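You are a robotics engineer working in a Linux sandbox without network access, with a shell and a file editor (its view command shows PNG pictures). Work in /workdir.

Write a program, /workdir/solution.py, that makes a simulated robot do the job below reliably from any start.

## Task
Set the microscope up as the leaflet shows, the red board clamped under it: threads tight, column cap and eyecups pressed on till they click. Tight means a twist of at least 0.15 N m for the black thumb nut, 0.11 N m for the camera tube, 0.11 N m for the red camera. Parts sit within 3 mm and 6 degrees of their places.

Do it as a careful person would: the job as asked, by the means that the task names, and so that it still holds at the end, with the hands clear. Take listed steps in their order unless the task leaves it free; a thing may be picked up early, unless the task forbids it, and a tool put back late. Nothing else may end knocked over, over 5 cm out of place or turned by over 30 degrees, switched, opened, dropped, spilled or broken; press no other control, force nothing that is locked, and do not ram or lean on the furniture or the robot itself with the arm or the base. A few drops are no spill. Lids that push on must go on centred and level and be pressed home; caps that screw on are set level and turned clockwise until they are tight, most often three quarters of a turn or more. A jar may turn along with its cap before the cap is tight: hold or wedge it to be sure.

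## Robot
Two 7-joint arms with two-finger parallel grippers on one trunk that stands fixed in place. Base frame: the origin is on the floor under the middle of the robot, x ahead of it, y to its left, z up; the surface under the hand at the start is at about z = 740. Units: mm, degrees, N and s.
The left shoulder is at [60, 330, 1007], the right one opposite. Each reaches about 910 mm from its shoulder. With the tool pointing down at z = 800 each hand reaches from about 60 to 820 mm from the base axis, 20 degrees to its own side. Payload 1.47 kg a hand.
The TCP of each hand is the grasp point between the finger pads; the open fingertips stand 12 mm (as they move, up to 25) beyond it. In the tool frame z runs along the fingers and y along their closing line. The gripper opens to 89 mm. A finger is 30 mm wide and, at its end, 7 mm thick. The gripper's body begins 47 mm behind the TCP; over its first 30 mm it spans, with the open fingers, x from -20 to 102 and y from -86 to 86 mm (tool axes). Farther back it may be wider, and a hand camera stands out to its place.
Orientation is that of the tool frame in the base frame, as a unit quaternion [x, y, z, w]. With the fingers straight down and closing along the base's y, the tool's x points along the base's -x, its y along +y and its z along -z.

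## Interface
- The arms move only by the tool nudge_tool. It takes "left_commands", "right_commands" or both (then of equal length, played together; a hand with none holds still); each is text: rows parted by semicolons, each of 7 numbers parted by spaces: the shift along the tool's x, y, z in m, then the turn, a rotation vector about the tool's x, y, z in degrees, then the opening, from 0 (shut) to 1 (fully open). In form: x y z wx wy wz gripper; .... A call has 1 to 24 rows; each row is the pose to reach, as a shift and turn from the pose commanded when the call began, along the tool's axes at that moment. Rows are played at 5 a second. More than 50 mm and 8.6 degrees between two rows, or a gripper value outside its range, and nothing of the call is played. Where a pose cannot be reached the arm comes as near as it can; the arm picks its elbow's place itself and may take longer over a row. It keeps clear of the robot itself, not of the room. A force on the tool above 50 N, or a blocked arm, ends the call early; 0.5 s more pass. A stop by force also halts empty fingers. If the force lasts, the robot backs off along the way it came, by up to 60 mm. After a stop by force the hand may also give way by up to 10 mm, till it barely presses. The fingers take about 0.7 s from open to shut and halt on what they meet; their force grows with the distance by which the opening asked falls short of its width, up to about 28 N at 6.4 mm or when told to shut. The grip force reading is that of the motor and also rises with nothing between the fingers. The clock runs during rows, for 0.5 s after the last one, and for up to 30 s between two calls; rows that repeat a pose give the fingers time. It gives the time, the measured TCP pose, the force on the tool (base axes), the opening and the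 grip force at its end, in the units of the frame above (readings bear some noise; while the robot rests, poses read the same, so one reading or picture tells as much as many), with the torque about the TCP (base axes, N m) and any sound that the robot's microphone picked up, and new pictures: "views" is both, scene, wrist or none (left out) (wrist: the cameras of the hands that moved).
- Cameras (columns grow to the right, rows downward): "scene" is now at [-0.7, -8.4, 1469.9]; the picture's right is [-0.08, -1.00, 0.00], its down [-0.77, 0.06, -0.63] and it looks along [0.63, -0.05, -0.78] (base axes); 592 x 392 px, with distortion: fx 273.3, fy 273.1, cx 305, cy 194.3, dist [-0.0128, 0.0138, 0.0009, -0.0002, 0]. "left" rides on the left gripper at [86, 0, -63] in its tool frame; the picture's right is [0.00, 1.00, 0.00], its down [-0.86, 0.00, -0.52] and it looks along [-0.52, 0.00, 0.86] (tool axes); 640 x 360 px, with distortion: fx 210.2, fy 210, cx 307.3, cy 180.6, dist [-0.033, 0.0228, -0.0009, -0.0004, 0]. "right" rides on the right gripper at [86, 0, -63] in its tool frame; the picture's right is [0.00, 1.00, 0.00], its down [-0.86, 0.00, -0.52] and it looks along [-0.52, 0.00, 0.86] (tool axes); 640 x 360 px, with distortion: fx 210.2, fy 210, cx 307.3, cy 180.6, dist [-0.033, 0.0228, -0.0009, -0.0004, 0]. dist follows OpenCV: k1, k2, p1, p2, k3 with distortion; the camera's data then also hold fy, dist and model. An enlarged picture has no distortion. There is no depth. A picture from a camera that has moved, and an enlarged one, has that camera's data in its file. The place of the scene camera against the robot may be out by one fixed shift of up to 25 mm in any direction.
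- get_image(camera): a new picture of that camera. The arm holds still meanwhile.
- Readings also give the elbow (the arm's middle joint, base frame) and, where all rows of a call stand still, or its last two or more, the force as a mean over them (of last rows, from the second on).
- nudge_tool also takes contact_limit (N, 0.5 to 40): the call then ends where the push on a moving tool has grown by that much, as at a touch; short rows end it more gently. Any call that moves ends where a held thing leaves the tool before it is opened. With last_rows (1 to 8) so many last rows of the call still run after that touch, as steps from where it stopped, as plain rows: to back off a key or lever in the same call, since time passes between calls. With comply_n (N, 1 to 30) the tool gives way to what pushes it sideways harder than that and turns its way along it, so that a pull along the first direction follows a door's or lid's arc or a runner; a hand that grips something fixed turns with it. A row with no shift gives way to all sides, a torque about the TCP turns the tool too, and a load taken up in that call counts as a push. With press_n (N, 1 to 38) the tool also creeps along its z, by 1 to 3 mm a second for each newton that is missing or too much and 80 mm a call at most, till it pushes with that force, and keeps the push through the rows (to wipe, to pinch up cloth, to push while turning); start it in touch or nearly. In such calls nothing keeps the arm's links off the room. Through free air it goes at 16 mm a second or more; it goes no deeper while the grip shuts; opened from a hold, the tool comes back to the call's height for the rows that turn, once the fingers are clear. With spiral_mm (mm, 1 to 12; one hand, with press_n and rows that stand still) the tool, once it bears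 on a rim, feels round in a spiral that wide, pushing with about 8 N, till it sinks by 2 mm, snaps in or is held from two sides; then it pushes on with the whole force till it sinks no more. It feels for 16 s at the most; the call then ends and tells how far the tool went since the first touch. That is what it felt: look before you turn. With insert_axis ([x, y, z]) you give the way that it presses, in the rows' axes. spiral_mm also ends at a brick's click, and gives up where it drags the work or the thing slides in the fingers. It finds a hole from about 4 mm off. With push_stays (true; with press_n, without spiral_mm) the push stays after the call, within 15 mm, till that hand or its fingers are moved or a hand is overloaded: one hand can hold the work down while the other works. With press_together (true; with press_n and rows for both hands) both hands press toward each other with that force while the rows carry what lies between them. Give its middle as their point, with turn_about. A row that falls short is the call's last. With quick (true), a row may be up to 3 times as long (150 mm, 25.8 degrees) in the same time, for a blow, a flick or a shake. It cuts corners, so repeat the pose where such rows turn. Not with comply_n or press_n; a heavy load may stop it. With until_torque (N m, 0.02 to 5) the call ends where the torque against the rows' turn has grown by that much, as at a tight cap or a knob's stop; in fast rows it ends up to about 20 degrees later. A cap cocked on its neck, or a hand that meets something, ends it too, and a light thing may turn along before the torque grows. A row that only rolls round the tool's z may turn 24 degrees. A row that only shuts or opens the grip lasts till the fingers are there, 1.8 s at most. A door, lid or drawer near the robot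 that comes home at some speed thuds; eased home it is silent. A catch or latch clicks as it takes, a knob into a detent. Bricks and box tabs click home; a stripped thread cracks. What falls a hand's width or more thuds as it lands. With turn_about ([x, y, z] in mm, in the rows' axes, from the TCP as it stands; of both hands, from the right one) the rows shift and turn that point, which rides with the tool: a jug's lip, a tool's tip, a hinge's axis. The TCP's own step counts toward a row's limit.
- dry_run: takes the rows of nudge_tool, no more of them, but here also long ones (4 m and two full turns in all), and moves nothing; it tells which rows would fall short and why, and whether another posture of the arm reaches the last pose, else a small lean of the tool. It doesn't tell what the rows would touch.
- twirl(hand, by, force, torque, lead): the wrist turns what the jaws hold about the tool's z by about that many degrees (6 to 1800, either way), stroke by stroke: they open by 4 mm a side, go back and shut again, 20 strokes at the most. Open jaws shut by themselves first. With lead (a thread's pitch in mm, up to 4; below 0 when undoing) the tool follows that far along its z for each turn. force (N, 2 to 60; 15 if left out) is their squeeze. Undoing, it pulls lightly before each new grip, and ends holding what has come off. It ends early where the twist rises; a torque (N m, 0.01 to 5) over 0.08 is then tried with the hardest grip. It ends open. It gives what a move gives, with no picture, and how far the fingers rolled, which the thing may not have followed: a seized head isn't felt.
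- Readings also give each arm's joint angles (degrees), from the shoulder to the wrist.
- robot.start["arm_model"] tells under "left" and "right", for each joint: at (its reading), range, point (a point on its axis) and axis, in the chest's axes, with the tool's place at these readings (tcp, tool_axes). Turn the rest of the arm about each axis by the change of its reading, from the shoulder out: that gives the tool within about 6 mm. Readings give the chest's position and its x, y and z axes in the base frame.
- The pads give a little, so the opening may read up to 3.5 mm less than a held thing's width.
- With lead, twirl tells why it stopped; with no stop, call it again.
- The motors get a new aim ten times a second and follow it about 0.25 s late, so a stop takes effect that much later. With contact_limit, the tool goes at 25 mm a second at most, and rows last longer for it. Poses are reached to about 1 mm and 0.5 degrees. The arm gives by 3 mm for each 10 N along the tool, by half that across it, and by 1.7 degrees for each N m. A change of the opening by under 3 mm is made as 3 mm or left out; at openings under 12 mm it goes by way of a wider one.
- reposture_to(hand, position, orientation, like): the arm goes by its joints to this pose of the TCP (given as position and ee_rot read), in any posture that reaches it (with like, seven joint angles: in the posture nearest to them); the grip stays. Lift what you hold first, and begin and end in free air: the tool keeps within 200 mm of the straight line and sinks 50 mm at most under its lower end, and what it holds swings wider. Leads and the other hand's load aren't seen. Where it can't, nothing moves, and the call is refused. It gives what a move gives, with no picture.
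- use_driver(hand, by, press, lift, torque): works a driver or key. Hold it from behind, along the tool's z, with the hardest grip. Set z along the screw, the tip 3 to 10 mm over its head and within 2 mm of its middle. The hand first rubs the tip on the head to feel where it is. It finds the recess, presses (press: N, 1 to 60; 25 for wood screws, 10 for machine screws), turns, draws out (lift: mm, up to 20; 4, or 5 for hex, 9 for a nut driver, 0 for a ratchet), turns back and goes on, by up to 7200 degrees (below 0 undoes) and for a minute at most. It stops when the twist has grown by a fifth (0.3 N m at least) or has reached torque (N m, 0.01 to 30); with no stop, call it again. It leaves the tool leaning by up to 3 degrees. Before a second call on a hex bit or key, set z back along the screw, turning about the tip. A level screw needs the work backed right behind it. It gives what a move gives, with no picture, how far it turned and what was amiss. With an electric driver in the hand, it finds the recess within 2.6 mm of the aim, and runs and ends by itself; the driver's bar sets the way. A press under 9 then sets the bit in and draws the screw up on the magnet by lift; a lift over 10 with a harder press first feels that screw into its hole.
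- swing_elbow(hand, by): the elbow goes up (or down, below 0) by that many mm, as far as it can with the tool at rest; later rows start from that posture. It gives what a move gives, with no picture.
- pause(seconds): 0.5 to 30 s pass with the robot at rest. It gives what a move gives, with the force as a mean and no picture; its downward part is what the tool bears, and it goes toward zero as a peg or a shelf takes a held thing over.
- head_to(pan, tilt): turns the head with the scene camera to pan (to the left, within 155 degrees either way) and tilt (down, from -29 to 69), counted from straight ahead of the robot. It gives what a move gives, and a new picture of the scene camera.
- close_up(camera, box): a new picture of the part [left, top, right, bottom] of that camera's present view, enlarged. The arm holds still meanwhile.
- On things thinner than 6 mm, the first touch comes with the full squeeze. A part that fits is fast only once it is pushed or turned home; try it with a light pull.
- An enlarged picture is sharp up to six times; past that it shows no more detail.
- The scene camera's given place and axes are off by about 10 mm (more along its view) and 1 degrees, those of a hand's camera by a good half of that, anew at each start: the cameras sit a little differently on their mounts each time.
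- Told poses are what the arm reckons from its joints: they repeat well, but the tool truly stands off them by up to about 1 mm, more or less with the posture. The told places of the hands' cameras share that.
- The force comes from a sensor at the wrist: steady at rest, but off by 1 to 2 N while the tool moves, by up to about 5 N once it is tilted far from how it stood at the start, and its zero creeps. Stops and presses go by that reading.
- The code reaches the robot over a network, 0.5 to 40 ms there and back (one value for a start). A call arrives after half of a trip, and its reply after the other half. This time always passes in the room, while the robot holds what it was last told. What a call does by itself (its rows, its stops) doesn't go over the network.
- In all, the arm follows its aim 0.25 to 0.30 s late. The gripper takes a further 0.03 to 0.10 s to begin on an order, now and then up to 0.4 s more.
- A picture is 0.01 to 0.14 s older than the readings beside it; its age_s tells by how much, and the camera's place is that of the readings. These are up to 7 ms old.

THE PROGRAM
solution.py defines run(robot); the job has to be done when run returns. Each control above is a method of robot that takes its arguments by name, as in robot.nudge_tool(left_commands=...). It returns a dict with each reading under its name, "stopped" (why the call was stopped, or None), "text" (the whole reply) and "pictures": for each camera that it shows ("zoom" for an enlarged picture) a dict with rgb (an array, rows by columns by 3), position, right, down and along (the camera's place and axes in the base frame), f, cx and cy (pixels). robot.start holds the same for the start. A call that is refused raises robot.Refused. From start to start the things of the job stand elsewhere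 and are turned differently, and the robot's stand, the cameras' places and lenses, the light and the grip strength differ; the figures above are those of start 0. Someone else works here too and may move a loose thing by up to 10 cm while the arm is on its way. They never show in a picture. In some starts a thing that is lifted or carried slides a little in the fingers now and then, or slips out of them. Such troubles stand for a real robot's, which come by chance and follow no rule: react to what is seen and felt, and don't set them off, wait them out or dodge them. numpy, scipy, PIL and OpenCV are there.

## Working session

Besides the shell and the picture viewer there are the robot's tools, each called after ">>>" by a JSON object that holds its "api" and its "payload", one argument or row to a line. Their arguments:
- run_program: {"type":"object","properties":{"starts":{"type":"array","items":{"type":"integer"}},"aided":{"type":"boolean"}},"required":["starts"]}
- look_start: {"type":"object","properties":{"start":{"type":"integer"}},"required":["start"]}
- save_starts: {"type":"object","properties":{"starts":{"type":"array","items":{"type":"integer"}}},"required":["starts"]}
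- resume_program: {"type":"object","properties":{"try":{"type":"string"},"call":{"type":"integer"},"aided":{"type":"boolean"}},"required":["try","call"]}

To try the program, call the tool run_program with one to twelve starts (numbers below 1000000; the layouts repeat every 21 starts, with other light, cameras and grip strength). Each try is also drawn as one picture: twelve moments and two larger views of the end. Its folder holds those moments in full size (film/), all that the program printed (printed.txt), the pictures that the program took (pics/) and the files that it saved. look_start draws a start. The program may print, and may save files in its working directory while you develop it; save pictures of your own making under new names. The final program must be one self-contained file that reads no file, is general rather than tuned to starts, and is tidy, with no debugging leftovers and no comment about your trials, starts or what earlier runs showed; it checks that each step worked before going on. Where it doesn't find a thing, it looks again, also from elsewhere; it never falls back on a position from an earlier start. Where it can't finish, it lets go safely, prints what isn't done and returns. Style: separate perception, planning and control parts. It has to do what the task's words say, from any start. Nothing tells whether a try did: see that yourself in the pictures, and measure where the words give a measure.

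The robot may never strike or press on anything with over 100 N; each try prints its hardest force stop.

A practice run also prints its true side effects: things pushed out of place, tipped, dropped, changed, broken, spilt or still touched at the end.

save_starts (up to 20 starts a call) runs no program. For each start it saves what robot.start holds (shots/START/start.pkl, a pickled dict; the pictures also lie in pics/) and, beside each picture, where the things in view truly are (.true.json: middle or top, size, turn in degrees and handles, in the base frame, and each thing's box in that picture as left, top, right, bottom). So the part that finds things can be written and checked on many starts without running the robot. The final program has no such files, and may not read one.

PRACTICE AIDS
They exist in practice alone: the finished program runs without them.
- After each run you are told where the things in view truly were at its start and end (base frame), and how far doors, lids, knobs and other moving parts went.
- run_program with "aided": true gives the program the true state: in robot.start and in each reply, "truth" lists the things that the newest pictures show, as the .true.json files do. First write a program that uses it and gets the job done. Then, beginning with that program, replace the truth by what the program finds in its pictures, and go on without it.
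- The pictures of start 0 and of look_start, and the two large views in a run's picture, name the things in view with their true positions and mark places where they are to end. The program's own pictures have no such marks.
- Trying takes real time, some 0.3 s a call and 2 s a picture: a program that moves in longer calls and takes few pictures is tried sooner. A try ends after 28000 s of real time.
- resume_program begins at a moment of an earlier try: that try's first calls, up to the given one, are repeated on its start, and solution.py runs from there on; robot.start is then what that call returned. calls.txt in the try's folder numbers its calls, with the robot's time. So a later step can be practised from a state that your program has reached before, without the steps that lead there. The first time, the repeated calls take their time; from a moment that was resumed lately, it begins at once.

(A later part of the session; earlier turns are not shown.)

```bash
cd /workdir; ls; ls dev src; wc -l src/*; cat src/10_geometry.py src/20_parts.py
```

```text
dev
pics
runs
shots
solution.py
src
start0
dev:
CF.pkl
J.pkl
M5.pkl
M6.pkl
MF.pkl
build.py
c1.py
c2.py
c3.py
c4.py
c5.py
d1.py
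d2.py
det
e1.py
e2.py
e3.py
e4.py
e5.py
e6.py
e7.py
ed.py
f1.py
g1.py
harness.py
lg.sh
lib.py
m1.py
m2.py
m3.py
m4.py
m5.py
m6.py
mfit.py
mk.sh
mont.py
o1.py
p1.py
p2.py
par.json
pm.py
rp.py
sh.py
show.py
sv.py
sv2.py
t.py
tr.py
xcore.py

src:
10_geometry.py
20_parts.py
30_views.py
40_search.py
45_scene.py
50_plan.py
60_control.py
70_job.py
  286 src/10_geometry.py
  174 src/20_parts.py
  232 src/30_views.py
  354 src/40_search.py
  117 src/45_scene.py
  480 src/50_plan.py
   96 src/60_control.py
  228 src/70_job.py
 1967 total
from copy import copy
from dataclasses import dataclass, field, replace
from functools import cached_property, lru_cache
from itertools import product

import cv2
import numpy as np
from scipy.spatial import ConvexHull, cKDTree
from scipy.spatial.transform import Rotation

# =====================================================================================
# Geometry
# =====================================================================================

X, Y, Z = np.eye(3)


def unit(v):
    v = np.asarray(v, float)
    return v / np.maximum(np.linalg.norm(v, axis=-1, keepdims=True), 1e-9)


def pose(position=(0, 0, 0), rotation=None):
    matrix = np.eye(4)
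    matrix[:3, 3] = position
    if rotation is not None:
        matrix[:3, :3] = rotation
    return matrix


def shift(x=0.0, y=0.0, z=0.0):
    return pose((x, y, z))


def turn(axis, degrees):
    return pose(rotation=Rotation.from_rotvec(unit(axis) * degrees, degrees=True).as_matrix())


def inverse(frame):
    return pose(-frame[:3, :3].T @ frame[:3, 3], frame[:3, :3].T)


def carry(frame, points):
    """The points, given in the frame, in the axes that the frame is given in."""
    return np.asarray(points, float) @ frame[:3, :3].T + frame[:3, 3]


def twist_of(frame):
    """Shift (mm) and rotation vector (degrees) of a frame."""
    return np.r_[frame[:3, 3], Rotation.from_matrix(frame[:3, :3]).as_rotvec(degrees=True)]


def frame_of(twist):
    return pose(twist[:3], Rotation.from_rotvec(twist[3:], degrees=True).as_matrix())


def gap(first, second):
    """Distance and angle between two frames."""
    twist = twist_of(inverse(first) @ second)
    return np.linalg.norm(twist[:3]), np.linalg.norm(twist[3:])


def angle_between(a, b):
    return np.degrees(np.arccos(np.clip(unit(a) @ unit(b), -1, 1)))


def heading(vector):
    return np.degrees(np.arctan2(vector[1], vector[0]))


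def moved(frame, offset):
    """The frame shifted along the base's axes."""
    return pose(offset) @ frame


def blend(first, second, share):
    return first @ frame_of(twist_of(inverse(first) @ second) * share)


def aligned(frame, direction):
    """The frame turned the shortest way so that its z points along the direction."""
    axis = np.cross(frame[:3, 2], direction) + 1e-6 * frame[:3, 1]
    swing = turn(axis, angle_between(frame[:3, 2], direction))
    return pose(frame[:3, 3], swing[:3, :3] @ frame[:3, :3])


def inside(outline, points):
    """How far each point lies inside the convex outline, seen from above."""
    sides = ConvexHull(outline[:, :2]).equations
    return -(points[..., :2] @ sides[:, :2].T + sides[:, 2]).max(axis=-1)


@dataclass
class Solid:
    """A prism along its z whose section is a rectangle with round corners."""
    paint: str
    half: tuple
    low: float
    high: float
    corner: float = 0.0
    fillet: float = 0.0
    bore: float = 0.0
    flare: float = 0.0
    frame: np.ndarray = field(default_factory=pose)
    round_bore: bool = False
    crisp: bool = True

    def outline(self, half, corner, spacing):
        """Points and outward normals all round a section."""
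        points, normals = [], []
        for quarter in range(4):
            out, side = turn(Z, 90 * quarter)[:3, :2].T
            reach, width = half[quarter % 2], half[1 - quarter % 2] - corner
            count = int(round(2 * width / spacing))
            for along in (np.arange(count) + 0.5) / max(count, 1) * 2 - 1:
                points.append(out * reach + side * width * along)
                normals.append(out)
            count = int(round(corner * np.pi / 2 / spacing))
            for angle in (np.arange(count) + 0.5) / max(count, 1) * np.pi / 2:
                normals.append(out * np.cos(angle) + side * np.sin(angle))
                points.append(out * (reach - corner) + side * width + corner * normals[-1])
        return np.reshape(points, (-1, 3)), np.reshape(normals, (-1, 3))

    def edges(self, spacing):
        """Rows of point, normals of the two faces that meet there, and radius of the edge."""
        rows = []
        for level, up, grown in ((self.low, -1, 0.0), (self.high, 1, self.flare)):
            half = np.add(self.half, grown)
            for point, out in zip(*self.outline(half, max(self.corner + grown, 0), spacing)):
                inset = point + Z * level - self.fillet * (out + up * Z)
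                rows.append([*inset, *out, *(up * Z), self.fillet])
            if self.bore:
                bore = self.bore + grown
                for point, out in zip(*self.outline((bore, bore), bore * self.round_bore, spacing)):
                    rows.append([*(point + Z * level), *-out, *(up * Z), 0.0])
        count = int(round((self.high - self.low - 2 * self.fillet) / spacing))
        for sx, sy, step in product((1, -1), (1, -1), range(count)):
            share = (step + 0.5) / count
            level = self.low + self.fillet + share * (self.high - self.low - 2 * self.fillet)
            x, y = np.subtract(self.half, self.corner) * (sx, sy)
            rows.append([x, y, level, *(sx * X), *(sy * Y), self.corner + self.flare * share])
        return self.placed(np.reshape(rows, (-1, 10)), 2)

    def skin(self, spacing):
        """Rows of point and outward normal, spread evenly over the surface."""
        rows = []
        count = int(round((self.high - self.low) / spacing))
        for share in (np.arange(count) + 0.5) / max(count, 1):
            level, grown = Z * (self.low + share * (self.high - self.low)), self.flare * share
            points, out = self.outline(np.add(self.half, grown), max(self.corner + grown, 0), spacing)
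            rows.append(np.c_[points + level, out])
            if self.bore:
                bore = self.bore + grown
                points, out = self.outline((bore, bore), bore * self.round_bore, spacing)
                rows.append(np.c_[points + level, -out])
        for level, up, grown in ((self.low, -1, 0.0), (self.high, 1, self.flare)):
            counts = [max(1, int(round(2 * (h + grown) / spacing))) for h in self.half]
            axes = [((np.arange(n) + 0.5) / n * 2 - 1) * (h + grown) for n, h in zip(counts, self.half)]
            rows.append([[x, y, level, 0, 0, up] for x, y in product(*axes)])
        return self.placed(np.vstack(rows), 1)

    def corners(self):
        """Points whose convex hull is that of the solid."""
        ways = unit([(np.cos(angle), np.sin(angle), 0) for angle in np.radians(np.arange(7.5, 360, 15))])
        middles = np.sign(ways) * (*np.subtract(self.half, self.corner), 0)
        if not self.corner:
            ways = np.sign(ways)
        rims = [middles + ways * (self.corner + grown) + Z * level
                for level, grown in ((self.low, 0), (self.high, self.flare))]
        return carry(self.frame, np.unique(np.vstack(rims), axis=0))

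    def placed(self, rows, directions):
        rows[:, :3] = carry(self.frame, rows[:, :3])
        for k in range(3, 3 + 3 * directions, 3):
            rows[:, k:k + 3] = rows[:, k:k + 3] @ self.frame[:3, :3].T
        return rows


def block(paint, length, width, low, high, x=0.0, y=0.0, frame=None, **more):
    frame = shift(x, y) if frame is None else frame
    return Solid(paint, (length / 2, width / 2), low, high, frame=frame, **more)


def drum(paint, diameter, low, high, **more):
    return block(paint, diameter, diameter, low, high, corner=diameter / 2, round_bore=True, **more)


class Shape:
    """A union of solids, with its distance field, its edges and its surface."""

    def __init__(self, solids, spacing=3.0):
        self.solids, self.spacing = solids, spacing
        into = np.array([inverse(s.frame @ shift(z=(s.low + s.high) / 2)) for s in solids], np.float32)
        self.axes, self.origins = into[:, :3, :3].transpose(1, 0, 2), into[:, :3, 3].T
        self.sizes = np.array([(*s.half, (s.high - s.low) / 2, s.corner, s.fillet, s.bore, s.flare, s.round_bore)
                               for s in solids], np.float32).T

    def distance(self, points):
        """Signed distance of each point from the surface."""
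        points = np.asarray(points, np.float32)
        x, y, z = (points @ self.axes[k].T + self.origins[k] for k in range(3))
        half_x, half_y, half_z, corner, fillet, bore, flare, round_bore = self.sizes
        grown = flare * np.clip(z / (2 * half_z) + 0.5, 0, 1)
        x, y = np.abs(x), np.abs(y)
        wall = self.beyond(x - half_x + corner, y - half_y + corner) - corner - grown
        outer = self.beyond(wall + fillet, np.abs(z) - half_z + fillet) - fillet
        hole = bore + grown - np.where(round_bore, np.sqrt(x * x + y * y), np.maximum(x, y))
        return np.where(bore > 0, np.maximum(outer, hole), outer).min(axis=-1)

    @staticmethod
    def beyond(a, b):
        return np.sqrt(np.maximum(a, 0) ** 2 + np.maximum(b, 0) ** 2) + np.minimum(np.maximum(a, b), 0)

    @cached_property
    def edges(self):
        return np.vstack([s.edges(self.spacing) for s in self.solids if s.crisp])

    @cached_property
    def edge_paints(self):
        return np.concatenate([np.full(len(s.edges(self.spacing)), s.paint) for s in self.solids if s.crisp])

    @cached_property
    def skin(self):
        """Points, normals and paints of the outer surface."""
        rows = [s.skin(self.spacing) for s in self.solids]
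        paints = np.repeat([s.paint for s in self.solids], [len(r) for r in rows])
        points, normals = np.hsplit(np.vstack(rows), 2)
        outer = (self.distance(points + 0.4 * normals) > 0.2) & (self.distance(points) < 1.0)
        return points[outer], normals[outer], paints[outer]

    @cached_property
    def centre(self):
        return (self.skin[0].min(axis=0) + self.skin[0].max(axis=0)) / 2

    @cached_property
    def radius(self):
        return np.linalg.norm(self.skin[0] - self.centre, axis=1).max() + self.spacing / 2

    @cached_property
    def hull(self):
        points = np.vstack([solid.corners() for solid in self.solids])
        return points[ConvexHull(points).vertices]

    def stable_ups(self):
        """The directions, in its own frame, that point up when it lies on a face of its hull."""
        grid = np.random.default_rng(0).uniform(self.hull.min(axis=0), self.hull.max(axis=0), (20000, 3))
        middle = grid[self.distance(grid) < 0].mean(axis=0)
        hull = ConvexHull(self.hull, qhull_options='QJ')
        for corners, out in zip(self.hull[hull.simplices], hull.equations[:, :3]):
            spans = np.cross(corners - middle, np.roll(corners, 1, axis=0) - middle) @ out
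            if spans.min() * spans.max() >= 0 and abs(spans.sum()) > 20:
                yield -out

    def hides(self, points, eye):
        """Which of the points the shape hides from the eye, all in its own frame."""
        rays = unit(eye - points)
        nearest = np.einsum('ij,ij->i', self.centre - points, rays)
        miss = np.linalg.norm(points + rays * nearest[:, None] - self.centre, axis=1)
        end = np.minimum(nearest + self.radius, np.linalg.norm(eye - points, axis=1))
        way = np.maximum(nearest - self.radius, 0.5)
        hidden = np.zeros(len(points), bool)
        going = np.flatnonzero((miss < self.radius) & (way < end))
        while len(going):
            room = self.distance(points[going] + rays[going] * way[going, None])
            hidden[going] = room < 0
            way[going] += np.maximum(room, 0.8 + 0.06 * way[going].clip(max=30))
            going = going[(room >= 0) & (way[going] < end[going])]
        return hidden


@dataclass(eq=False)
class Body:
    """A shape at a place."""
    shape: Shape
    frame: np.ndarray

    @property
    def centre(self):
        return carry(self.frame, self.shape.centre)

    def distance(self, points):
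        return self.shape.distance(carry(inverse(self.frame), points))

    def hides(self, points, eye):
        into = inverse(self.frame)
        return self.shape.hides(carry(into, points), carry(into, eye))
# =====================================================================================
# The things: shapes in mm, each with its origin under its axis and x toward the column
# =====================================================================================

TABLE = 740.0
TOPS = TABLE + np.array([0, 6, 13, 20])
SIDES = (1, -1)
CORNERS = list(product(SIDES, SIDES))

DECK, COLUMN_X, COLUMN_TOP, SOCKET_Y, STUD_Y = 20.0, 97.0, 216.0, 96.0, 44.0
PORT = shift(17.4, 0, 62)
MOUTHS = [shift(-46.7, 31 * side, 81.7) @ turn(Y, -30) for side in SIDES]

BASE = Shape([
    block('pale', 190, 240, 3.5, DECK, x=35, corner=16),
    block('pale', 48, 48, DECK, 27, x=COLUMN_X),
    block('pale', 42, 42, 27, 30, x=COLUMN_X),
    block('metal', 26, 26, 30, COLUMN_TOP, x=COLUMN_X, fillet=1),
    *(solid for a, b in CORNERS for solid in (
        block('dark', 3, 16, DECK, 24.7, x=29 * a, y=56.5 * b),
        block('dark', 16, 3, DECK, 24.7, x=18.5 * a, y=67 * b),
        block('dark', 3.4, 25, DECK, 35.7, x=14.7 * b, y=SOCKET_Y * a),
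        block('dark', 25, 3.4, DECK, 35.7, y=SOCKET_Y * a + 14.7 * b)))], spacing=4)
HOLDER = Shape([
    block('blue', 52, 128, 0, 14, fillet=0.8),
    *(drum('metal', 6, 14, 35, y=STUD_Y * a, fillet=1) for a in SIDES),
    *(block('blue', 2, 9, 14, 20.3, x=9.5 * a, y=56 * b) for a, b in CORNERS)])
BOARD = Shape([
    block('red', 34, 62, 0, 1.8, corner=3),
    block('dark', 14, 14, 1.8, 3.2, y=13),
    block('metal', 22, 22, 1.8, 4, y=-9, corner=1.5)], spacing=2)
CLAMP = Shape([
    block('metal', 16, 34, 0, 8, fillet=0.8, bore=4, round_bore=True),
    drum('dark', 8, 1, 7, crisp=False)], spacing=2)
NUT = Shape([drum('dark', 17, 0, 3.8, bore=3.2), drum('dark', 24, 3.8, 13, bore=3.2, fillet=0.8)], spacing=2)
SLEEVE = Shape([block('dark', 38, 38, 0, 110, bore=15.6, fillet=0.4)])
ARM = Shape([
    block('pale', 52, 52, 0, 60, bore=15.2, fillet=0.6),
    block('pale', 38, 40.5, 9, 31, x=-45, fillet=0.6),
    drum('dark', 74, 12.4, 31, x=-COLUMN_X, bore=27.4, fillet=0.6),
    *(drum('dark', 34, 26.7, 40.6, frame=shift(-41, 0, 16.4) @ turn(X, 90 * a), fillet=1.2) for a in SIDES),
    *(block('pale', 11, 3.8, 31, 39, x=-54.6, y=9.2 * a) for a in SIDES)])
CAP = Shape([block('dark', 34, 34, 0, 14), block('dark', 34, 34, 14, 16, flare=-2)], spacing=2)
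ZOOM = Shape([
    drum('dark', 47.5, 0, 9.4, fillet=0.8),
    drum('pale', 54, 9.4, 49, fillet=3),
    drum('pale', 65.5, 49, 54, fillet=0.8),
    drum('dark', 56.4, 54, 86),
    block('pale', 46, 46, 86, 107.5, bore=18.8, fillet=0.3),
    block('red', 16, 9.4, 49, 53, x=38, fillet=0.5)])
HEAD = Shape([
    block('pale', 34, 34, 0, 19, fillet=1),
    block('pale', 61, 54, 19, 58, x=9, corner=6, fillet=6),
    block('pale', 31, 98, 22, 37, x=-27.3, corner=7, fillet=7),
    drum('dark', 30, -4, 0, frame=PORT),
    drum('metal', 20, 0, 7, frame=PORT, fillet=1.2),
    *(drum('dark', 30, -24.4, 0, frame=mouth, bore=12.5) for mouth in MOUTHS),
    *(drum('pale', 34.4, -44.4, -24.4, frame=mouth, fillet=1) for mouth in MOUTHS)])
EYEPIECE = Shape([
    drum('metal', 23, 0, 20, fillet=1.2),
    drum('dark', 30, 20, 24.4),
    drum('pale', 30, 24.4, 26.4),
    drum('dark', 30, 26.4, 42, fillet=0.5),
    drum('dark', 24, 42, 47.8, fillet=1.4),
    drum('glass', 17, 47.8, 48)], spacing=2)
EYECUP = Shape([drum('dark', 31, 0, 14, flare=2.5, bore=13)], spacing=2)
TUBE = Shape([drum('dark', 29, 0, 35, fillet=0.6), drum('metal', 20, 35, 41.5, fillet=1.2)], spacing=2)
CAMERA = Shape([drum('metal', 30, 0, 7.3), block('red', 46, 46, 7.3, 43, corner=3, fillet=3)])
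LAMP = Shape([
    block('metal', 24, 24, 0, 38, corner=0.5),
    drum('dark', 6.6, 38, 75),
    drum('dark', 6.6, 0, 20, frame=shift(z=75) @ turn(Y, 45), crisp=False),
    drum('dark', 18, -10, 10, frame=shift(25, 0, 80) @ turn(Y, 124), fillet=2)], spacing=2)

TRAY = Shape([block('grey', 137, 290, 0, 6), *(drum('grey', 5, 6, 15, x=-34, y=y) for y in (63, 119))], spacing=4)
NEST = Shape([
    block('grey', 128, 108, 0, 6),
    block('dark', 36, 36, 6, 6.5, x=22, crisp=False),
    *(block('grey', 8.7, 35, 6, 23, frame=shift(22) @ turn(Z, side) @ shift(22)) for side in range(0, 360, 90))],
    spacing=4)
REST = Shape([block('grey', 190, 95, 0, 6), block('grey', 30, 77, 6, 19, x=-46)], spacing=4)
LEAFLET = Shape([
    block('print', 3, 414, 0, 315, frame=turn(Y, 19)),
    block('print', 120, 414, 0, 150, frame=turn(Y, 19) @ shift(61.5), crisp=False)], spacing=6)


@dataclass(eq=False)
class Kind:
    name: str
    shape: Shape
    symmetry: int = 1
    loose: bool = True
    perches: tuple = (3,)
    tilts: tuple = (0,)
    reversible: bool = False

    ROUND = 24

    @property
    def turns(self):
        """The turns about z that leave it looking the same."""
        return [turn(Z, 360 * k / self.symmetry) for k in range(self.symmetry)]

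    @cached_property
    def rests(self):
        """Its stable attitudes on a level top, upright first, as frames under its centre."""
        ups = [Z]
        for up in self.shape.stable_ups() if self.loose else ():
            alike = [carry(spin, up * (1, side, side)) for spin in self.turns for side in SIDES[:1 + self.reversible]]
            if min(angle_between(one, other) for one in alike for other in ups) > 20:
                ups.append(up)
        tipped = [inverse(aligned(pose(), up)) for up in ups]
        lowest = [carry(tip, self.shape.hull)[:, 2].min() if self.loose else 0.0 for tip in tipped]
        middle = self.shape.skin[0].mean(axis=0)
        return [shift(*-carry(tip, middle)[:2], -low) @ tip for tip, low in zip(tipped, lowest)]

    def righted(self, frame):
        """The same place: with z up if the thing is the same upside down, and with y level if it is round."""
        if self.reversible and frame[2, 2] < 0:
            frame = frame @ pose(self.shape.centre) @ turn(X, 180) @ pose(-self.shape.centre)
        return frame @ turn(Z, heading(frame[2])) if self.symmetry == self.ROUND else frame

    def oddness(self, frame):
        """By how many degrees its tilt differs from the ways in which it mostly lies."""
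        return np.abs(np.subtract(self.tilts, angle_between(frame[:3, 2], Z))).min()

    def nearest(self, frame, model):
        """The frame for the same place that is most like the model."""
        if self.reversible and frame[:3, 2] @ model[:3, 2] < 0:
            frame = frame @ pose(self.shape.centre) @ turn(X, 180) @ pose(-self.shape.centre)
        if self.symmetry == self.ROUND:
            return frame @ turn(Z, heading(model[:3, 0] @ frame[:3, :3]))
        return min((frame @ spin for spin in self.turns), key=lambda like: gap(like, model)[1])

    def apart(self, first, second):
        """Distance and angle between two of its places, whichever way it is turned."""
        distance = np.linalg.norm(carry(first, self.shape.centre) - carry(second, self.shape.centre))
        if self.symmetry == self.ROUND:
            return distance, angle_between(first[:3, 2], second[:3, 2])
        return distance, min(gap(first @ spin, second)[1] for spin in self.turns)


class Thing(Body):
    def __init__(self, kind, frame):
        super().__init__(kind.shape, frame)
        self.kind = kind


KINDS = {kind.name: kind for kind in [
    Kind('base', BASE, loose=False), Kind('leaflet', LEAFLET, loose=False), Kind('tray', TRAY, loose=False),
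    Kind('nest', NEST, loose=False), Kind('rest', REST, loose=False),
    Kind('holder', HOLDER, 2), Kind('board', BOARD, perches=(2, 13)), Kind('clamp', CLAMP, 2, perches=(2, 13), reversible=True),
    Kind('nut', NUT, Kind.ROUND),
    Kind('sleeve', SLEEVE, 4, reversible=True), Kind('arm', ARM), Kind('cap', CAP, 4), Kind('zoom', ZOOM), Kind('head', HEAD, tilts=(0, 34)),
    Kind('eyepiece', EYEPIECE, Kind.ROUND), Kind('eyecup', EYECUP, Kind.ROUND), Kind('tube', TUBE, Kind.ROUND, tilts=(0, 90)),
    Kind('camera', CAMERA, 4), Kind('lamp', LAMP)]}

HAND_CAMERA = shift(86.17, 0, -62.26) @ turn(Y, -31.13) @ turn(Z, 90)
WIDEST = 88.8


def fingertip(width):
    """How far the fingertips stand beyond the TCP at this opening."""
    return np.sqrt(55 ** 2 - (width / 2 - 8.93) ** 2) - 29.74


def finger_solids(width):
    solids = []
    for side in SIDES:
        pad = shift(0, side * width / 2, fingertip(width)) @ turn(X, -90 * side)
        solids += [block('dark', 29.3, 38, 0, 1.95, frame=pad @ shift(y=20.1 * side), corner=3),
                   block('dark', 32, 40, 1.95, 6.9, frame=pad @ shift(y=20 * side), corner=3.9),
                   block('dark', 17.9, 36, 6.9, 11.7, frame=pad @ shift(y=25.4 * side), corner=4)]
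    return solids
```

```bash
cd /workdir; cat src/50_plan.py
```

```text
# =====================================================================================
# Planning: the leaflet's steps, and where each thing can be held
# =====================================================================================

@dataclass(eq=False)
class Step:
    """A thing of this kind goes to a seat on an earlier one, guided over the last mm of its way down."""
    name: str
    kind: str
    parent: str
    seat: np.ndarray
    guided: float
    drop: float = 0.0
    clicks: bool = False
    twist: float = 0.0


def pair(kind, parent, seats, guided, **more):
    return [Step(f'{side} {kind}', kind, parent.format(side), seat, guided, **more)
            for side, seat in zip(('left', 'right'), seats)]


STEPS = [
    Step('holder', 'holder', 'base', shift(z=DECK), 5),
    Step('board', 'board', 'holder', shift(z=14), 2, drop=2.5),
    *pair('clamp', 'holder', [shift(0, STUD_Y * side, 15.8) for side in SIDES], 15.5, drop=4),
    *pair('nut', 'holder', [shift(0, STUD_Y * side, 23.8) for side in SIDES], 11, twist=0.15),
    Step('sleeve', 'sleeve', 'base', shift(COLUMN_X, 0, 30), COLUMN_TOP - 30),
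    Step('arm', 'arm', 'base', shift(COLUMN_X, 0, 140), COLUMN_TOP - 140),
    Step('cap', 'cap', 'base', shift(COLUMN_X, 0, COLUMN_TOP - 11), 11, clicks=True),
    Step('zoom', 'zoom', 'arm', shift(-COLUMN_X, 0, -18), 49),
    Step('head', 'head', 'zoom', shift(z=88.5), 19),
    *pair('eyepiece', 'head', [mouth @ shift(z=-20) for mouth in MOUTHS], 20),
    *pair('eyecup', '{} eyepiece', [shift(z=42)] * 2, 6, clicks=True),
    Step('tube', 'tube', 'head', PORT, 7, twist=0.11),
    Step('camera', 'camera', 'tube', shift(z=35), 7, twist=0.11),
    *pair('lamp', 'base', [shift(0, SOCKET_Y * side, DECK) @ turn(Z, -90 * side) for side in SIDES], 16)]


@dataclass
class Pinch:
    """Two opposite sides: the point between them, their headings, and how far past it the fingertips may go."""
    middle: tuple
    headings: tuple
    width: float
    depths: tuple
    cost: float = 0.0
    steepest: float = 180.0
    firm: bool = True


def makeshift(middle, headings, width, depths):
    """A pinch that is good enough only to move a thing to a better place."""
    return Pinch(middle, headings, width, depths, 5, 60, False)


ENDS, ALL_ROUND = (None,), tuple(range(0, 180, 30))
PINCHES = {
    'holder': [Pinch((0, 0, 9), (0,), 52, (6.5, 3.5)),
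               *(makeshift((0, STUD_Y * side, 28), ALL_ROUND, 6, (8,)) for side in SIDES)],
    'board': [Pinch((0, 0, 1), (0,), 34, (3.2,), steepest=0), makeshift((0, 0, 1), (0,), 34, (3.2, 0.2)),
              makeshift((0, 0, 1), (90,), 62, (2.7, 0.2))],
    'clamp': [Pinch((0, 0, 6), (90,), 34, (4.5,), steepest=10), Pinch((0, 0, 6), (0,), 16, (4.5,), steepest=10),
              makeshift((0, 0, 6), (90,), 34, (4.5, 3)), makeshift((0, 0, 6), (0,), 16, (4.5, 3))],
    'nut': [Pinch((0, 0, 8.5), (0,), 24, (6, 4.8, 3.5)), makeshift((0, 0, 6.5), ENDS, 13, (8, 5))],
    'sleeve': [Pinch((0, 0, 98), (0,), 38, (18, 12, 7)), Pinch((0, 0, 65), (0,), 38, (14, 8), 1),
               makeshift((0, 0, 100), (45,), 53, (14, 8))],
    'arm': [Pinch((-6, 0, 45), (90,), 52, (14, 9)), Pinch((0, 0, 46), (0,), 52, (12, 7)),
            makeshift((0, 0, 48), (45, 135), 73, (12,))],
    'cap': [Pinch((0, 0, 8.5), (0,), 34, (6.5, 5, 3.5)), makeshift((0, 0, 8.5), (45,), 48, (6, 3.5)),
            makeshift((0, 0, 8), ENDS, 16, (10,))],
    'zoom': [Pinch((0, 0, 98), (0, 90), 46, (10, 7, 4)), Pinch((0, 0, 72), ALL_ROUND, 56.4, (14, 8), 0.5, 75),
             makeshift((0, 0, 99), (45, 135), 65, (10, 6))],
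    'head': [Pinch((12, 0, 42), (90,), 54, (16, 11, 7)), makeshift((17.4, 0, 65), ALL_ROUND, 20, (2,)),
             makeshift((9, 0, 50), (30, 150), 72, (8,))],
    'eyepiece': [Pinch((0, 0, 34), (0,), 30, (11, 8, 5)), makeshift((0, 0, 24), ENDS, 48, (9, 5))],
    'eyecup': [Pinch((0, 0, 11), (0,), 35, (8, 6, 4)), makeshift((0, 0, 7), ENDS, 14, (10, 6))],
    'tube': [Pinch((0, 0, 21), (0,), 29, (14, 10, 6)), makeshift((0, 0, 20.7), ENDS, 41.5, (9, 5))],
    'camera': [Pinch((0, 0, 28), (0,), 46, (15, 10)), makeshift((0, 0, 30), (45,), 62, (12,))],
    'lamp': [Pinch((0, 0, 30), (0, 90), 24, (11, 8, 5)), makeshift((0, 0, 30), (45, 135), 33.5, (10, 6)),
             makeshift((0, 0, 62), ALL_ROUND, 6.6, (12,))]}
LEANS = (0, *(side * lean for lean in (8, 15, 22, 28, 35, 42, 50, 60, 75, 90, 105, 120, 135, 150) for side in SIDES), 180)


@dataclass(eq=False)
class Grasp:
    """The tool's frame in the frame of the thing that it holds."""
    tool: np.ndarray
    width: float
    cost: float
    firm: bool


@lru_cache(maxsize=None)
def grasps_of(kind):
    grasps, flips = [], (0, 180)[:1 + kind.symmetry % 2]
    for pinch in PINCHES[kind.name]:
        for across, flip, lean, aside, depth in product(pinch.headings, flips, LEANS, (0, -8, 8), pinch.depths):
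            if abs(lean) <= pinch.steepest and (lean or not aside):
                closing = turn(X, 90) if across is None else turn(Z, across - 90 + flip)
                tool = pose(pinch.middle) @ closing @ turn(Y, 180 + lean) @ shift(-aside, 0, depth - fingertip(pinch.width))
                cost = pinch.cost + min(abs(lean) / 25, 3) + 0.12 * (pinch.depths[0] - depth) + 0.04 * abs(aside)
                grasps.append(Grasp(tool, pinch.width, cost, pinch.firm))
    return grasps


# =====================================================================================
# Planning: the reach of the arms and the room that they need
# =====================================================================================

DOWN = turn(Y, 180)


def beads(start, end, radius):
    """Balls (rows of centre and radius) along a line."""
    count = int(np.linalg.norm(np.subtract(end, start)) / min(radius, 18)) + 2
    return np.c_[np.linspace(start, end, count), np.full(count, radius)]


@lru_cache(maxsize=200)
def hand_balls(width, spacing=5):
    """Balls that cover the gripper, its camera and the wrist, in the tool's frame."""
    rims = Shape(finger_solids(width), spacing).edges
    rows = [rims[rims[:, 9] == 0][:, [0, 1, 2, 9]],
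            beads((91, -3, -68), (91, 3, -68), 19), beads((88, 0, -80), (33, 0, -118), 12),
            beads((-42, -10, -96), (-42, 10, -96), 20), beads((0, 0, -140), (0, 0, -180), 40),
            beads((0, 0, -200), (0, 0, -245), 44)]
    rows += [beads((x, radius - 54, z), (x, 54 - radius, z), radius)
             for x, z, radius in ((12, -57, 11), (-12, -57, 11), (0, -56, 10), (0, -80, 26), (0, -112, 35))]
    knuckle = [np.interp(width, (0, 22, 44, 67, WIDEST), values) for values in ((45, 56, 65, 74, 81), (-42, -48, -55, -63, -71))]
    tip, half = fingertip(width), width / 2
    for side in SIDES:
        rows += [beads((x, side * (half + 9), tip - 45), (x, side * 20, -76), 7) for x in (-9, 9)]
        bends = [(0, side * y, z) for y, z in ((half + 10, tip - 36), (half + 26, tip - 61), knuckle, (45, -91))]
        rows += [beads(start, end, 9) for start, end in zip(bends, bends[1:])]
    return np.vstack(rows)


@lru_cache(maxsize=None)
def outer_balls(width):
    """Those of the hand's balls that a flat surface can touch first."""
    balls = hand_balls(width)
    return balls[np.unique((balls[:, :3] @ Probe.SIGHTS.T + balls[:, 3:]).argmax(axis=0))]


def shape_balls(shape, frame):
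    """Balls that cover a shape at a frame."""
    points = probe_of(shape, 200).points[:3].T
    return np.c_[carry(frame, points), np.full(len(points), shape.radius / 25)]


def spread_balls(frames, balls):
    """The balls, given in a frame, at each of the frames."""
    centres = balls[:, :3] @ frames[:, :3, :3].swapaxes(1, 2) + frames[:, None, :3, 3]
    return np.concatenate([centres, np.broadcast_to(balls[:, 3:], (*centres.shape[:2], 1))], axis=2)


def clearance(balls, bodies, enough):
    """For each set of balls, its least distance from the bodies, up to what is enough."""
    least = np.full(balls.shape[:2], float(enough))
    centres, radii = balls[..., :3], balls[..., 3]
    low, high = (centres - balls[..., 3:]).min(axis=(0, 1)), (centres + balls[..., 3:]).max(axis=(0, 1))
    for body in bodies:
        if np.linalg.norm(body.centre - body.centre.clip(low, high)) < body.shape.radius + enough:
            local = carry(inverse(body.frame), centres)
            outside = np.maximum(body.shape.hull.min(axis=0) - local, local - body.shape.hull.max(axis=0))
            near = outside.max(axis=2) < radii + enough
            least[near] = np.minimum(least[near], body.shape.distance(local[near]) - radii[near])
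    return least.min(axis=1)


def headroom(balls):
    return (balls[..., 2] - balls[..., 3]).min(axis=-1) - TABLE


def excess(values, easy, limit):
    """A cost that grows from 0 at the easy value to 1 at the limit, and is infinite beyond."""
    share = np.maximum((np.asarray(values) - easy) / (limit - easy), 0)
    return np.where(share > 1, np.inf, share ** 2)


class Limb:
    """What one arm can reach with its elbow up and out. A state is a tool's position, lean and unwound yaw."""

    UPPER, FORE, FORE_BEND, TOOL, OFFSET, SWIVEL = 297.7, 351.2, np.radians(12.7), 246.8, 76.0, np.radians(30)

    def __init__(self, name, shoulder):
        self.name, self.shoulder, self.side = name, np.array(shoulder, float), np.sign(shoulder[1])
        self.home = shift(300, 480 * self.side, 1060) @ turn(Z, 60 * self.side) @ DOWN

    def posture(self, frames):
        """The tool's root, the wrist, and the direction from there up the forearm."""
        along = frames[..., :3, 2]
        wrist = root = frames[..., :3, 3] - self.TOOL * along
        for _ in range(3):
            span = np.linalg.norm(self.shoulder - wrist, axis=-1, keepdims=True)
            back = (self.shoulder - wrist) / span
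            level = unit(np.cross(back, Z))
            out = np.cos(self.SWIVEL) * np.cross(level, back) + np.sin(self.SWIVEL) * self.side * level
            cosine = (self.FORE ** 2 + span ** 2 - self.UPPER ** 2) / (2 * self.FORE * span)
            rise = np.arccos(cosine.clip(-1, 1)) + self.FORE_BEND
            forearm = np.cos(rise) * back + np.sin(rise) * out
            wrist = root + self.OFFSET * unit(forearm - along * np.sum(forearm * along, axis=-1, keepdims=True))
        return root, wrist, forearm

    def roll(self, frames):
        """The tool's yaw, and how far it has rolled from the place near the end of the last joint's range."""
        yaw = np.degrees(np.arctan2(-frames[..., 1, 0] - frames[..., 0, 1], frames[..., 1, 1] - frames[..., 0, 0]))
        reach = frames[..., :3, 3] - self.TOOL * frames[..., :3, 2] - self.shoulder
        radial = np.degrees(np.arctan2(reach[..., 1], reach[..., 0]))
        roll = (self.side * (yaw - radial) + 45) % 360 - 45
        return radial + self.side * roll, roll

    def strain(self, frames):
        """A cost for each frame of the tool; infinite where the arm can't take it."""
        _, wrist, forearm = self.posture(frames)
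        span, roll = np.linalg.norm(wrist - self.shoulder, axis=-1), self.roll(frames)[1]
        lean = np.degrees(np.arccos(-frames[..., 2, 2].clip(-1, 1)))
        straight = -np.sum(forearm * frames[..., :3, 2], axis=-1)
        return (3 * excess(span, 590, 640) + excess(-span, -330, -250) + 2 * excess(-roll, -5, 35)
                + 2 * excess(roll, 250, 300) + excess(straight, 0.9, 1.01) + 2 * excess(-straight, 0.5, 0.9)
                + 5 * excess(lean, 0, 90) + 12 * excess(lean, 48, 85)
                + excess(-self.side * wrist[..., 1], 0, 200))

    def balls(self, frames, held):
        """The balls of the hand, the wrist and the forearm at each frame."""
        root, wrist, forearm = self.posture(frames)
        limb = [((root + wrist) / 2, 55)] + [(wrist + up * forearm, 68 + up / 14) for up in range(0, 281, 70)]
        limb = np.stack([np.c_[centres, np.full(len(frames), radius)] for centres, radius in limb], axis=1)
        return np.concatenate([spread_balls(frames, held), limb], axis=1)

    def state(self, frame):
        along = frame[:3, 2]
        return np.r_[frame[:3, 3], unit(np.cross(-Z, along))[:2] * angle_between(-Z, along), self.roll(frame)[0]]

    @staticmethod
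    def frames(states):
        lean = Rotation.from_rotvec(states[:, 3:] * (1, 1, 0), degrees=True)
        frames = np.tile(pose(), (len(states), 1, 1))
        frames[:, :3, :3] = (lean * Rotation.from_rotvec(states[:, 3:] * Z, degrees=True)).as_matrix()
        frames[:, :3, 3] = states[:, :3]
        return frames @ DOWN

    def between(self, first, second, stride, swing):
        """Frames from one state to another, at most the stride (mm) and the swing (degrees) apart."""
        change = second - first
        count = int(max(np.linalg.norm(change[:3]) / stride, (np.linalg.norm(change[3:5]) + abs(change[5])) / swing))
        return self.frames(np.linspace(first, second, count + 2))


def cheapest_path(costs, revise):
    """The cheapest nodes from node 0 to node 1, where revise tells what a link with a hopeful cost really costs."""
    while True:
        best, before = np.r_[0, np.full(len(costs) - 1, np.inf)], np.zeros(len(costs), int)
        changed = np.array([0])
        while len(changed):
            offers = best[changed, None] + costs[changed]
            better = np.flatnonzero(offers.min(axis=0) < np.minimum(best, best[1]))
            before[better], best[better] = changed[offers.argmin(axis=0)[better]], offers.min(axis=0)[better]
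            changed = better
        if np.isinf(best[1]):
            return None
        path = [1]
        while path[0]:
            path.insert(0, before[path[0]])
        for link in reversed(list(zip(path, path[1:]))):
            cost = revise(*sorted(link))
            if cost > costs[link] + 1e-6:
                costs[link] = costs[link[::-1]] = cost
                break
        else:
            return path


def find_way(limb, start, end, held, bodies):
    """States from start to end that keep the arm and what it holds clear of the bodies, and high over the table."""
    ends = [limb.state(start), limb.state(end)]
    states = list(ends)
    for state, pull, rise in product(ends, (0, 0.3, 0.6, 1), (0, 50, 110, 190)):
        front = np.array([420, 200 * limb.side, max(state[2], 930)])
        states.append(np.r_[state[:3] + pull * (front - state[:3]) + rise * Z, state[3:]])
        if pull == 1 or rise == 110:
            states.append(states[-1] * (1, 1, 1, 0, 0, 1))
    plain, chance = len(states), np.random.default_rng(0)
    states = np.r_[states, np.repeat(states, 5, axis=0) + chance.normal(size=(5 * plain, 6)) * (70, 90, 40, 12, 12, 30)]
    change = states[:, None] - states
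    lengths = np.linalg.norm(change[..., :3], axis=2) + np.linalg.norm(change[..., 3:], axis=2) + 40
    at_ends = limb.balls(np.array([start, end]), held)
    least = min(10, clearance(at_ends, bodies, 20).min() - 2)
    lowest = min(25, headroom(at_ends).min() - 2)

    def crowding(frames):
        balls = limb.balls(frames, held)
        return excess(-clearance(balls, bodies, 40), -40, -least), excess(-headroom(balls), -135, -lowest)

    @lru_cache(maxsize=None)
    def revise(first, second):
        frames = limb.between(states[first], states[second], 20, 10)
        strain, roll = limb.strain(frames)[1:-1], limb.roll(frames)[1]
        if np.isinf(strain).any() or np.abs(np.diff(roll)).max() > 90:
            return np.inf
        near, low = crowding(frames)
        sideways = np.linalg.norm(change[first, second] * (1, 1, 0, 1, 1, 1)) + 1
        return lengths[first, second] * (1 + 8 * near.mean()) + 8 * sideways * low.mean() + 2 * strain.sum()

    for count in (plain, len(states)):
        frames = limb.frames(states[:count])
        free = np.isfinite(limb.strain(frames) + sum(crowding(frames))) | (np.arange(count) < 2)
        costs = np.where(free & free[:, None], lengths[:count, :count], np.inf)
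        if path := cheapest_path(costs * (1 if count == plain else 3), revise):
            return list(states[path])


# =====================================================================================
# Planning: which hand takes a thing how, and where it is put down on the way
# =====================================================================================

STROKE = 90


@dataclass(eq=False)
class Station:
    """A place of a thing: its like frames, its way out, and how far and how wide open the empty hand comes."""
    frames: list
    way_out: np.ndarray
    standoff: float = 140.0
    gaps: tuple = (7.0, 3.5)
    stroke: float = 0.0
    cost: float = 0.0
    final: bool = False

    def sweeps(self, frames, tools, count):
        """The tool's frames along the empty hand's way, and along the way that it goes with the thing."""
        shares = np.linspace(0, 1, count) ** 2
        strokes = [frames @ turn(Z, -self.stroke * share) @ np.linalg.inv(frames) @ tools
                   for share in np.linspace(1, 0, count, endpoint=False) if self.stroke]
        return (np.array([tools @ shift(z=-self.standoff * share) for share in shares] + strokes),
                np.array([pose(self.way_out * share) @ tools for share in shares[::max(1, count // 6)]]
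                         + [pose(self.way_out) @ tools]))


@dataclass
class Visit:
    """A hand's call at a station."""
    station: Station
    frame: np.ndarray
    tool: np.ndarray
    opening: float

    @property
    def hover(self):
        return self.tool @ shift(z=-self.station.standoff)

    @property
    def lifted(self):
        return moved(self.tool, self.station.way_out)


@dataclass
class Leg:
    limb: Limb
    grasp: Grasp
    pick: Visit
    put: Visit


def lying_station(thing):
    return Station([thing.frame @ spin for spin in thing.kind.turns], 40 * Z)


def seat_station(step, seat):
    spins = Kind('thread', None, Kind.ROUND).turns if step.twist else KINDS[step.kind].turns
    return Station([seat @ shift(z=step.drop) @ spin for spin in spins], seat[:3, 2] * (step.guided + 25),
                   standoff=60, gaps=(3.5,), stroke=STROKE if step.twist else 0, final=True)


def spare_stations(thing, bodies, outline):
    """Free places on the table at which the thing can be put down to be taken anew."""
    kind = thing.kind
    toppled = angle_between(thing.frame[:3, 2], Z) > 60
    rests = [rest for rest in kind.rests if rest[2, 2] > 0.99 or toppled and abs(rest[2, 2]) < 0.25][:3]
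    spots = np.array(list(product(range(440, 761, 25), range(-500, 501, 25), [TABLE])), float)
    stations = []
    for rest in rests:
        upright = rest[2, 2] > 0.99
        for yaw in range(0, 360 // kind.symmetry if upright else 360, 30):
            frames = np.array([pose(spot) @ turn(Z, yaw) @ rest for spot in spots[:1]]).repeat(len(spots), axis=0)
            frames[:, :3, 3] += spots - spots[0]
            balls = spread_balls(frames, shape_balls(kind.shape, pose())[::3])
            room = np.minimum(clearance(balls, bodies, 70), inside(outline, balls).min(axis=1) + 5)
            worth = 3 * excess(-room, -70, -14) + np.abs(spots[:, 1]) / 600 + np.abs(spots[:, 0] - 500) / 400
            for _ in range(8 if upright else 3):
                best = worth.argmin()
                if np.isfinite(worth[best]):
                    stations.append(replace(lying_station(Thing(kind, frames[best])), cost=2.5 + worth[best] / 2))
                worth[np.linalg.norm(spots - spots[best], axis=1) < 110] = np.inf
    return stations


@lru_cache(maxsize=None)
def suits(kind, grasp, opening):
    """Whether the open hand gets to the grasp, and shuts, without meeting the thing elsewhere."""
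    way = np.array([grasp.tool @ shift(z=-back) for back in range(0, 61, 6)])
    thing = [Body(kind.shape, pose())]
    return (clearance(spread_balls(way, hand_balls(opening)), thing, 5).min() > 2
            and clearance(spread_balls(way[:1], hand_balls(grasp.width)), thing, 5).min() > -1.2)


class RouteSearch:
    """Finds the legs by which the hands bring a thing from the first station to the second, by way of others."""

    def __init__(self, kind, stations, holds, bodies):
        self.kind, self.stations, self.holds, self.bodies = kind, stations, holds, bodies
        self.hopes = [self.screen(station) for station in stations]
        self.visits = {}
        count = len(stations)
        self.costs = np.full((count + len(holds),) * 2, np.inf)
        self.costs[:count, count:] = [hopes.min(axis=1) for hopes in self.hopes]
        self.costs[count:, :count] = self.costs[:count, count:].T

    def screen(self, station):
        """The hopeful cost of each hold at each of the station's frames, by reach and by height over the table."""
        hopes = np.full((len(self.holds), len(station.frames)), np.inf)
        for limb, width in {(limb, grasp.width) for limb, grasp in self.holds}:
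            rows = [row for row, hold in enumerate(self.holds) if hold[0] is limb and hold[1].width == width]
            frames = np.tile(station.frames, (len(rows), 1, 1))
            tools = frames @ np.repeat([self.holds[row][1].tool for row in rows], len(station.frames), axis=0)
            costs = np.repeat([self.holds[row][1].cost / 2 + station.cost + 0.01 for row in rows], len(station.frames))
            clear = np.repeat([self.holds[row][1].firm or not station.final for row in rows], len(station.frames))
            clear &= tools[:, 2, 2] < -0.1
            clear[clear] = headroom(spread_balls(tools[clear], outer_balls(width))) > 1.2
            ways = np.concatenate(station.sweeps(frames[clear], tools[clear], 2))
            costs[clear] += limb.strain(ways).max(axis=0, initial=0)
            costs[clear] += np.where(np.ptp(limb.roll(ways)[1], axis=0) > 180, np.inf, 0)
            hopes[rows] = np.where(clear, costs, np.inf).reshape(len(rows), -1)
        return hopes

    def visit(self, station, limb, grasp, frame):
        """The visit with the opening that suits best, and what its closeness to other things costs."""
        tool = frame @ grasp.tool
        empty, laden = station.sweeps(frame, tool, 13)
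        best = (np.inf, None)
        for rank, gap_ in enumerate(station.gaps):
            span = 2 * np.linalg.norm(self.kind.shape.hull[:, :2], axis=1).max() if station.stroke else grasp.width
            opening = round(min(span + 2 * gap_, WIDEST), 1)
            least = np.inf if suits(self.kind, grasp, opening) else 0
            for frames, width in ((laden[:1], grasp.width), (empty, opening), (laden, grasp.width)):
                if least > 0.7:
                    balls = limb.balls(frames, hand_balls(width))
                    least = min(least, clearance(balls, self.bodies, 12).min(), 12 * (headroom(balls).min() > 1))
            cost = rank + 4 * excess(-least, -12, -0.7) ** 2
            if cost < best[0]:
                best = (cost, Visit(station, frame, tool, opening))
            if cost < 1:
                break
        return best

    def revise(self, place, node):
        hold = node - len(self.stations)
        station, hopes = self.stations[place], self.hopes[place][hold]
        while np.isfinite(hopes.min()) and (place, hold, hopes.argmin()) not in self.visits:
            spin = hopes.argmin()
            cost, self.visits[place, hold, spin] = self.visit(station, *self.holds[hold], station.frames[spin])
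            hopes[spin] += cost
        return hopes.min()

    def routes(self):
        """Routes with their costs, the cheapest first; each leaves out the visits of the one before."""
        while path := cheapest_path(self.costs, self.revise):
            places, holds = path[::2], [node - len(self.stations) for node in path[1::2]]
            legs = []
            for hold, ends in zip(holds, zip(places, places[1:])):
                visits = [self.visits[place, hold, self.hopes[place][hold].argmin()] for place in ends]
                legs.append(Leg(*self.holds[hold], *visits))
            yield legs, sum(self.costs[link] for link in zip(path, path[1:]))
            for place in places[:2]:
                hopes = self.hopes[place][holds[0]]
                hopes[hopes.argmin()] += 2
```

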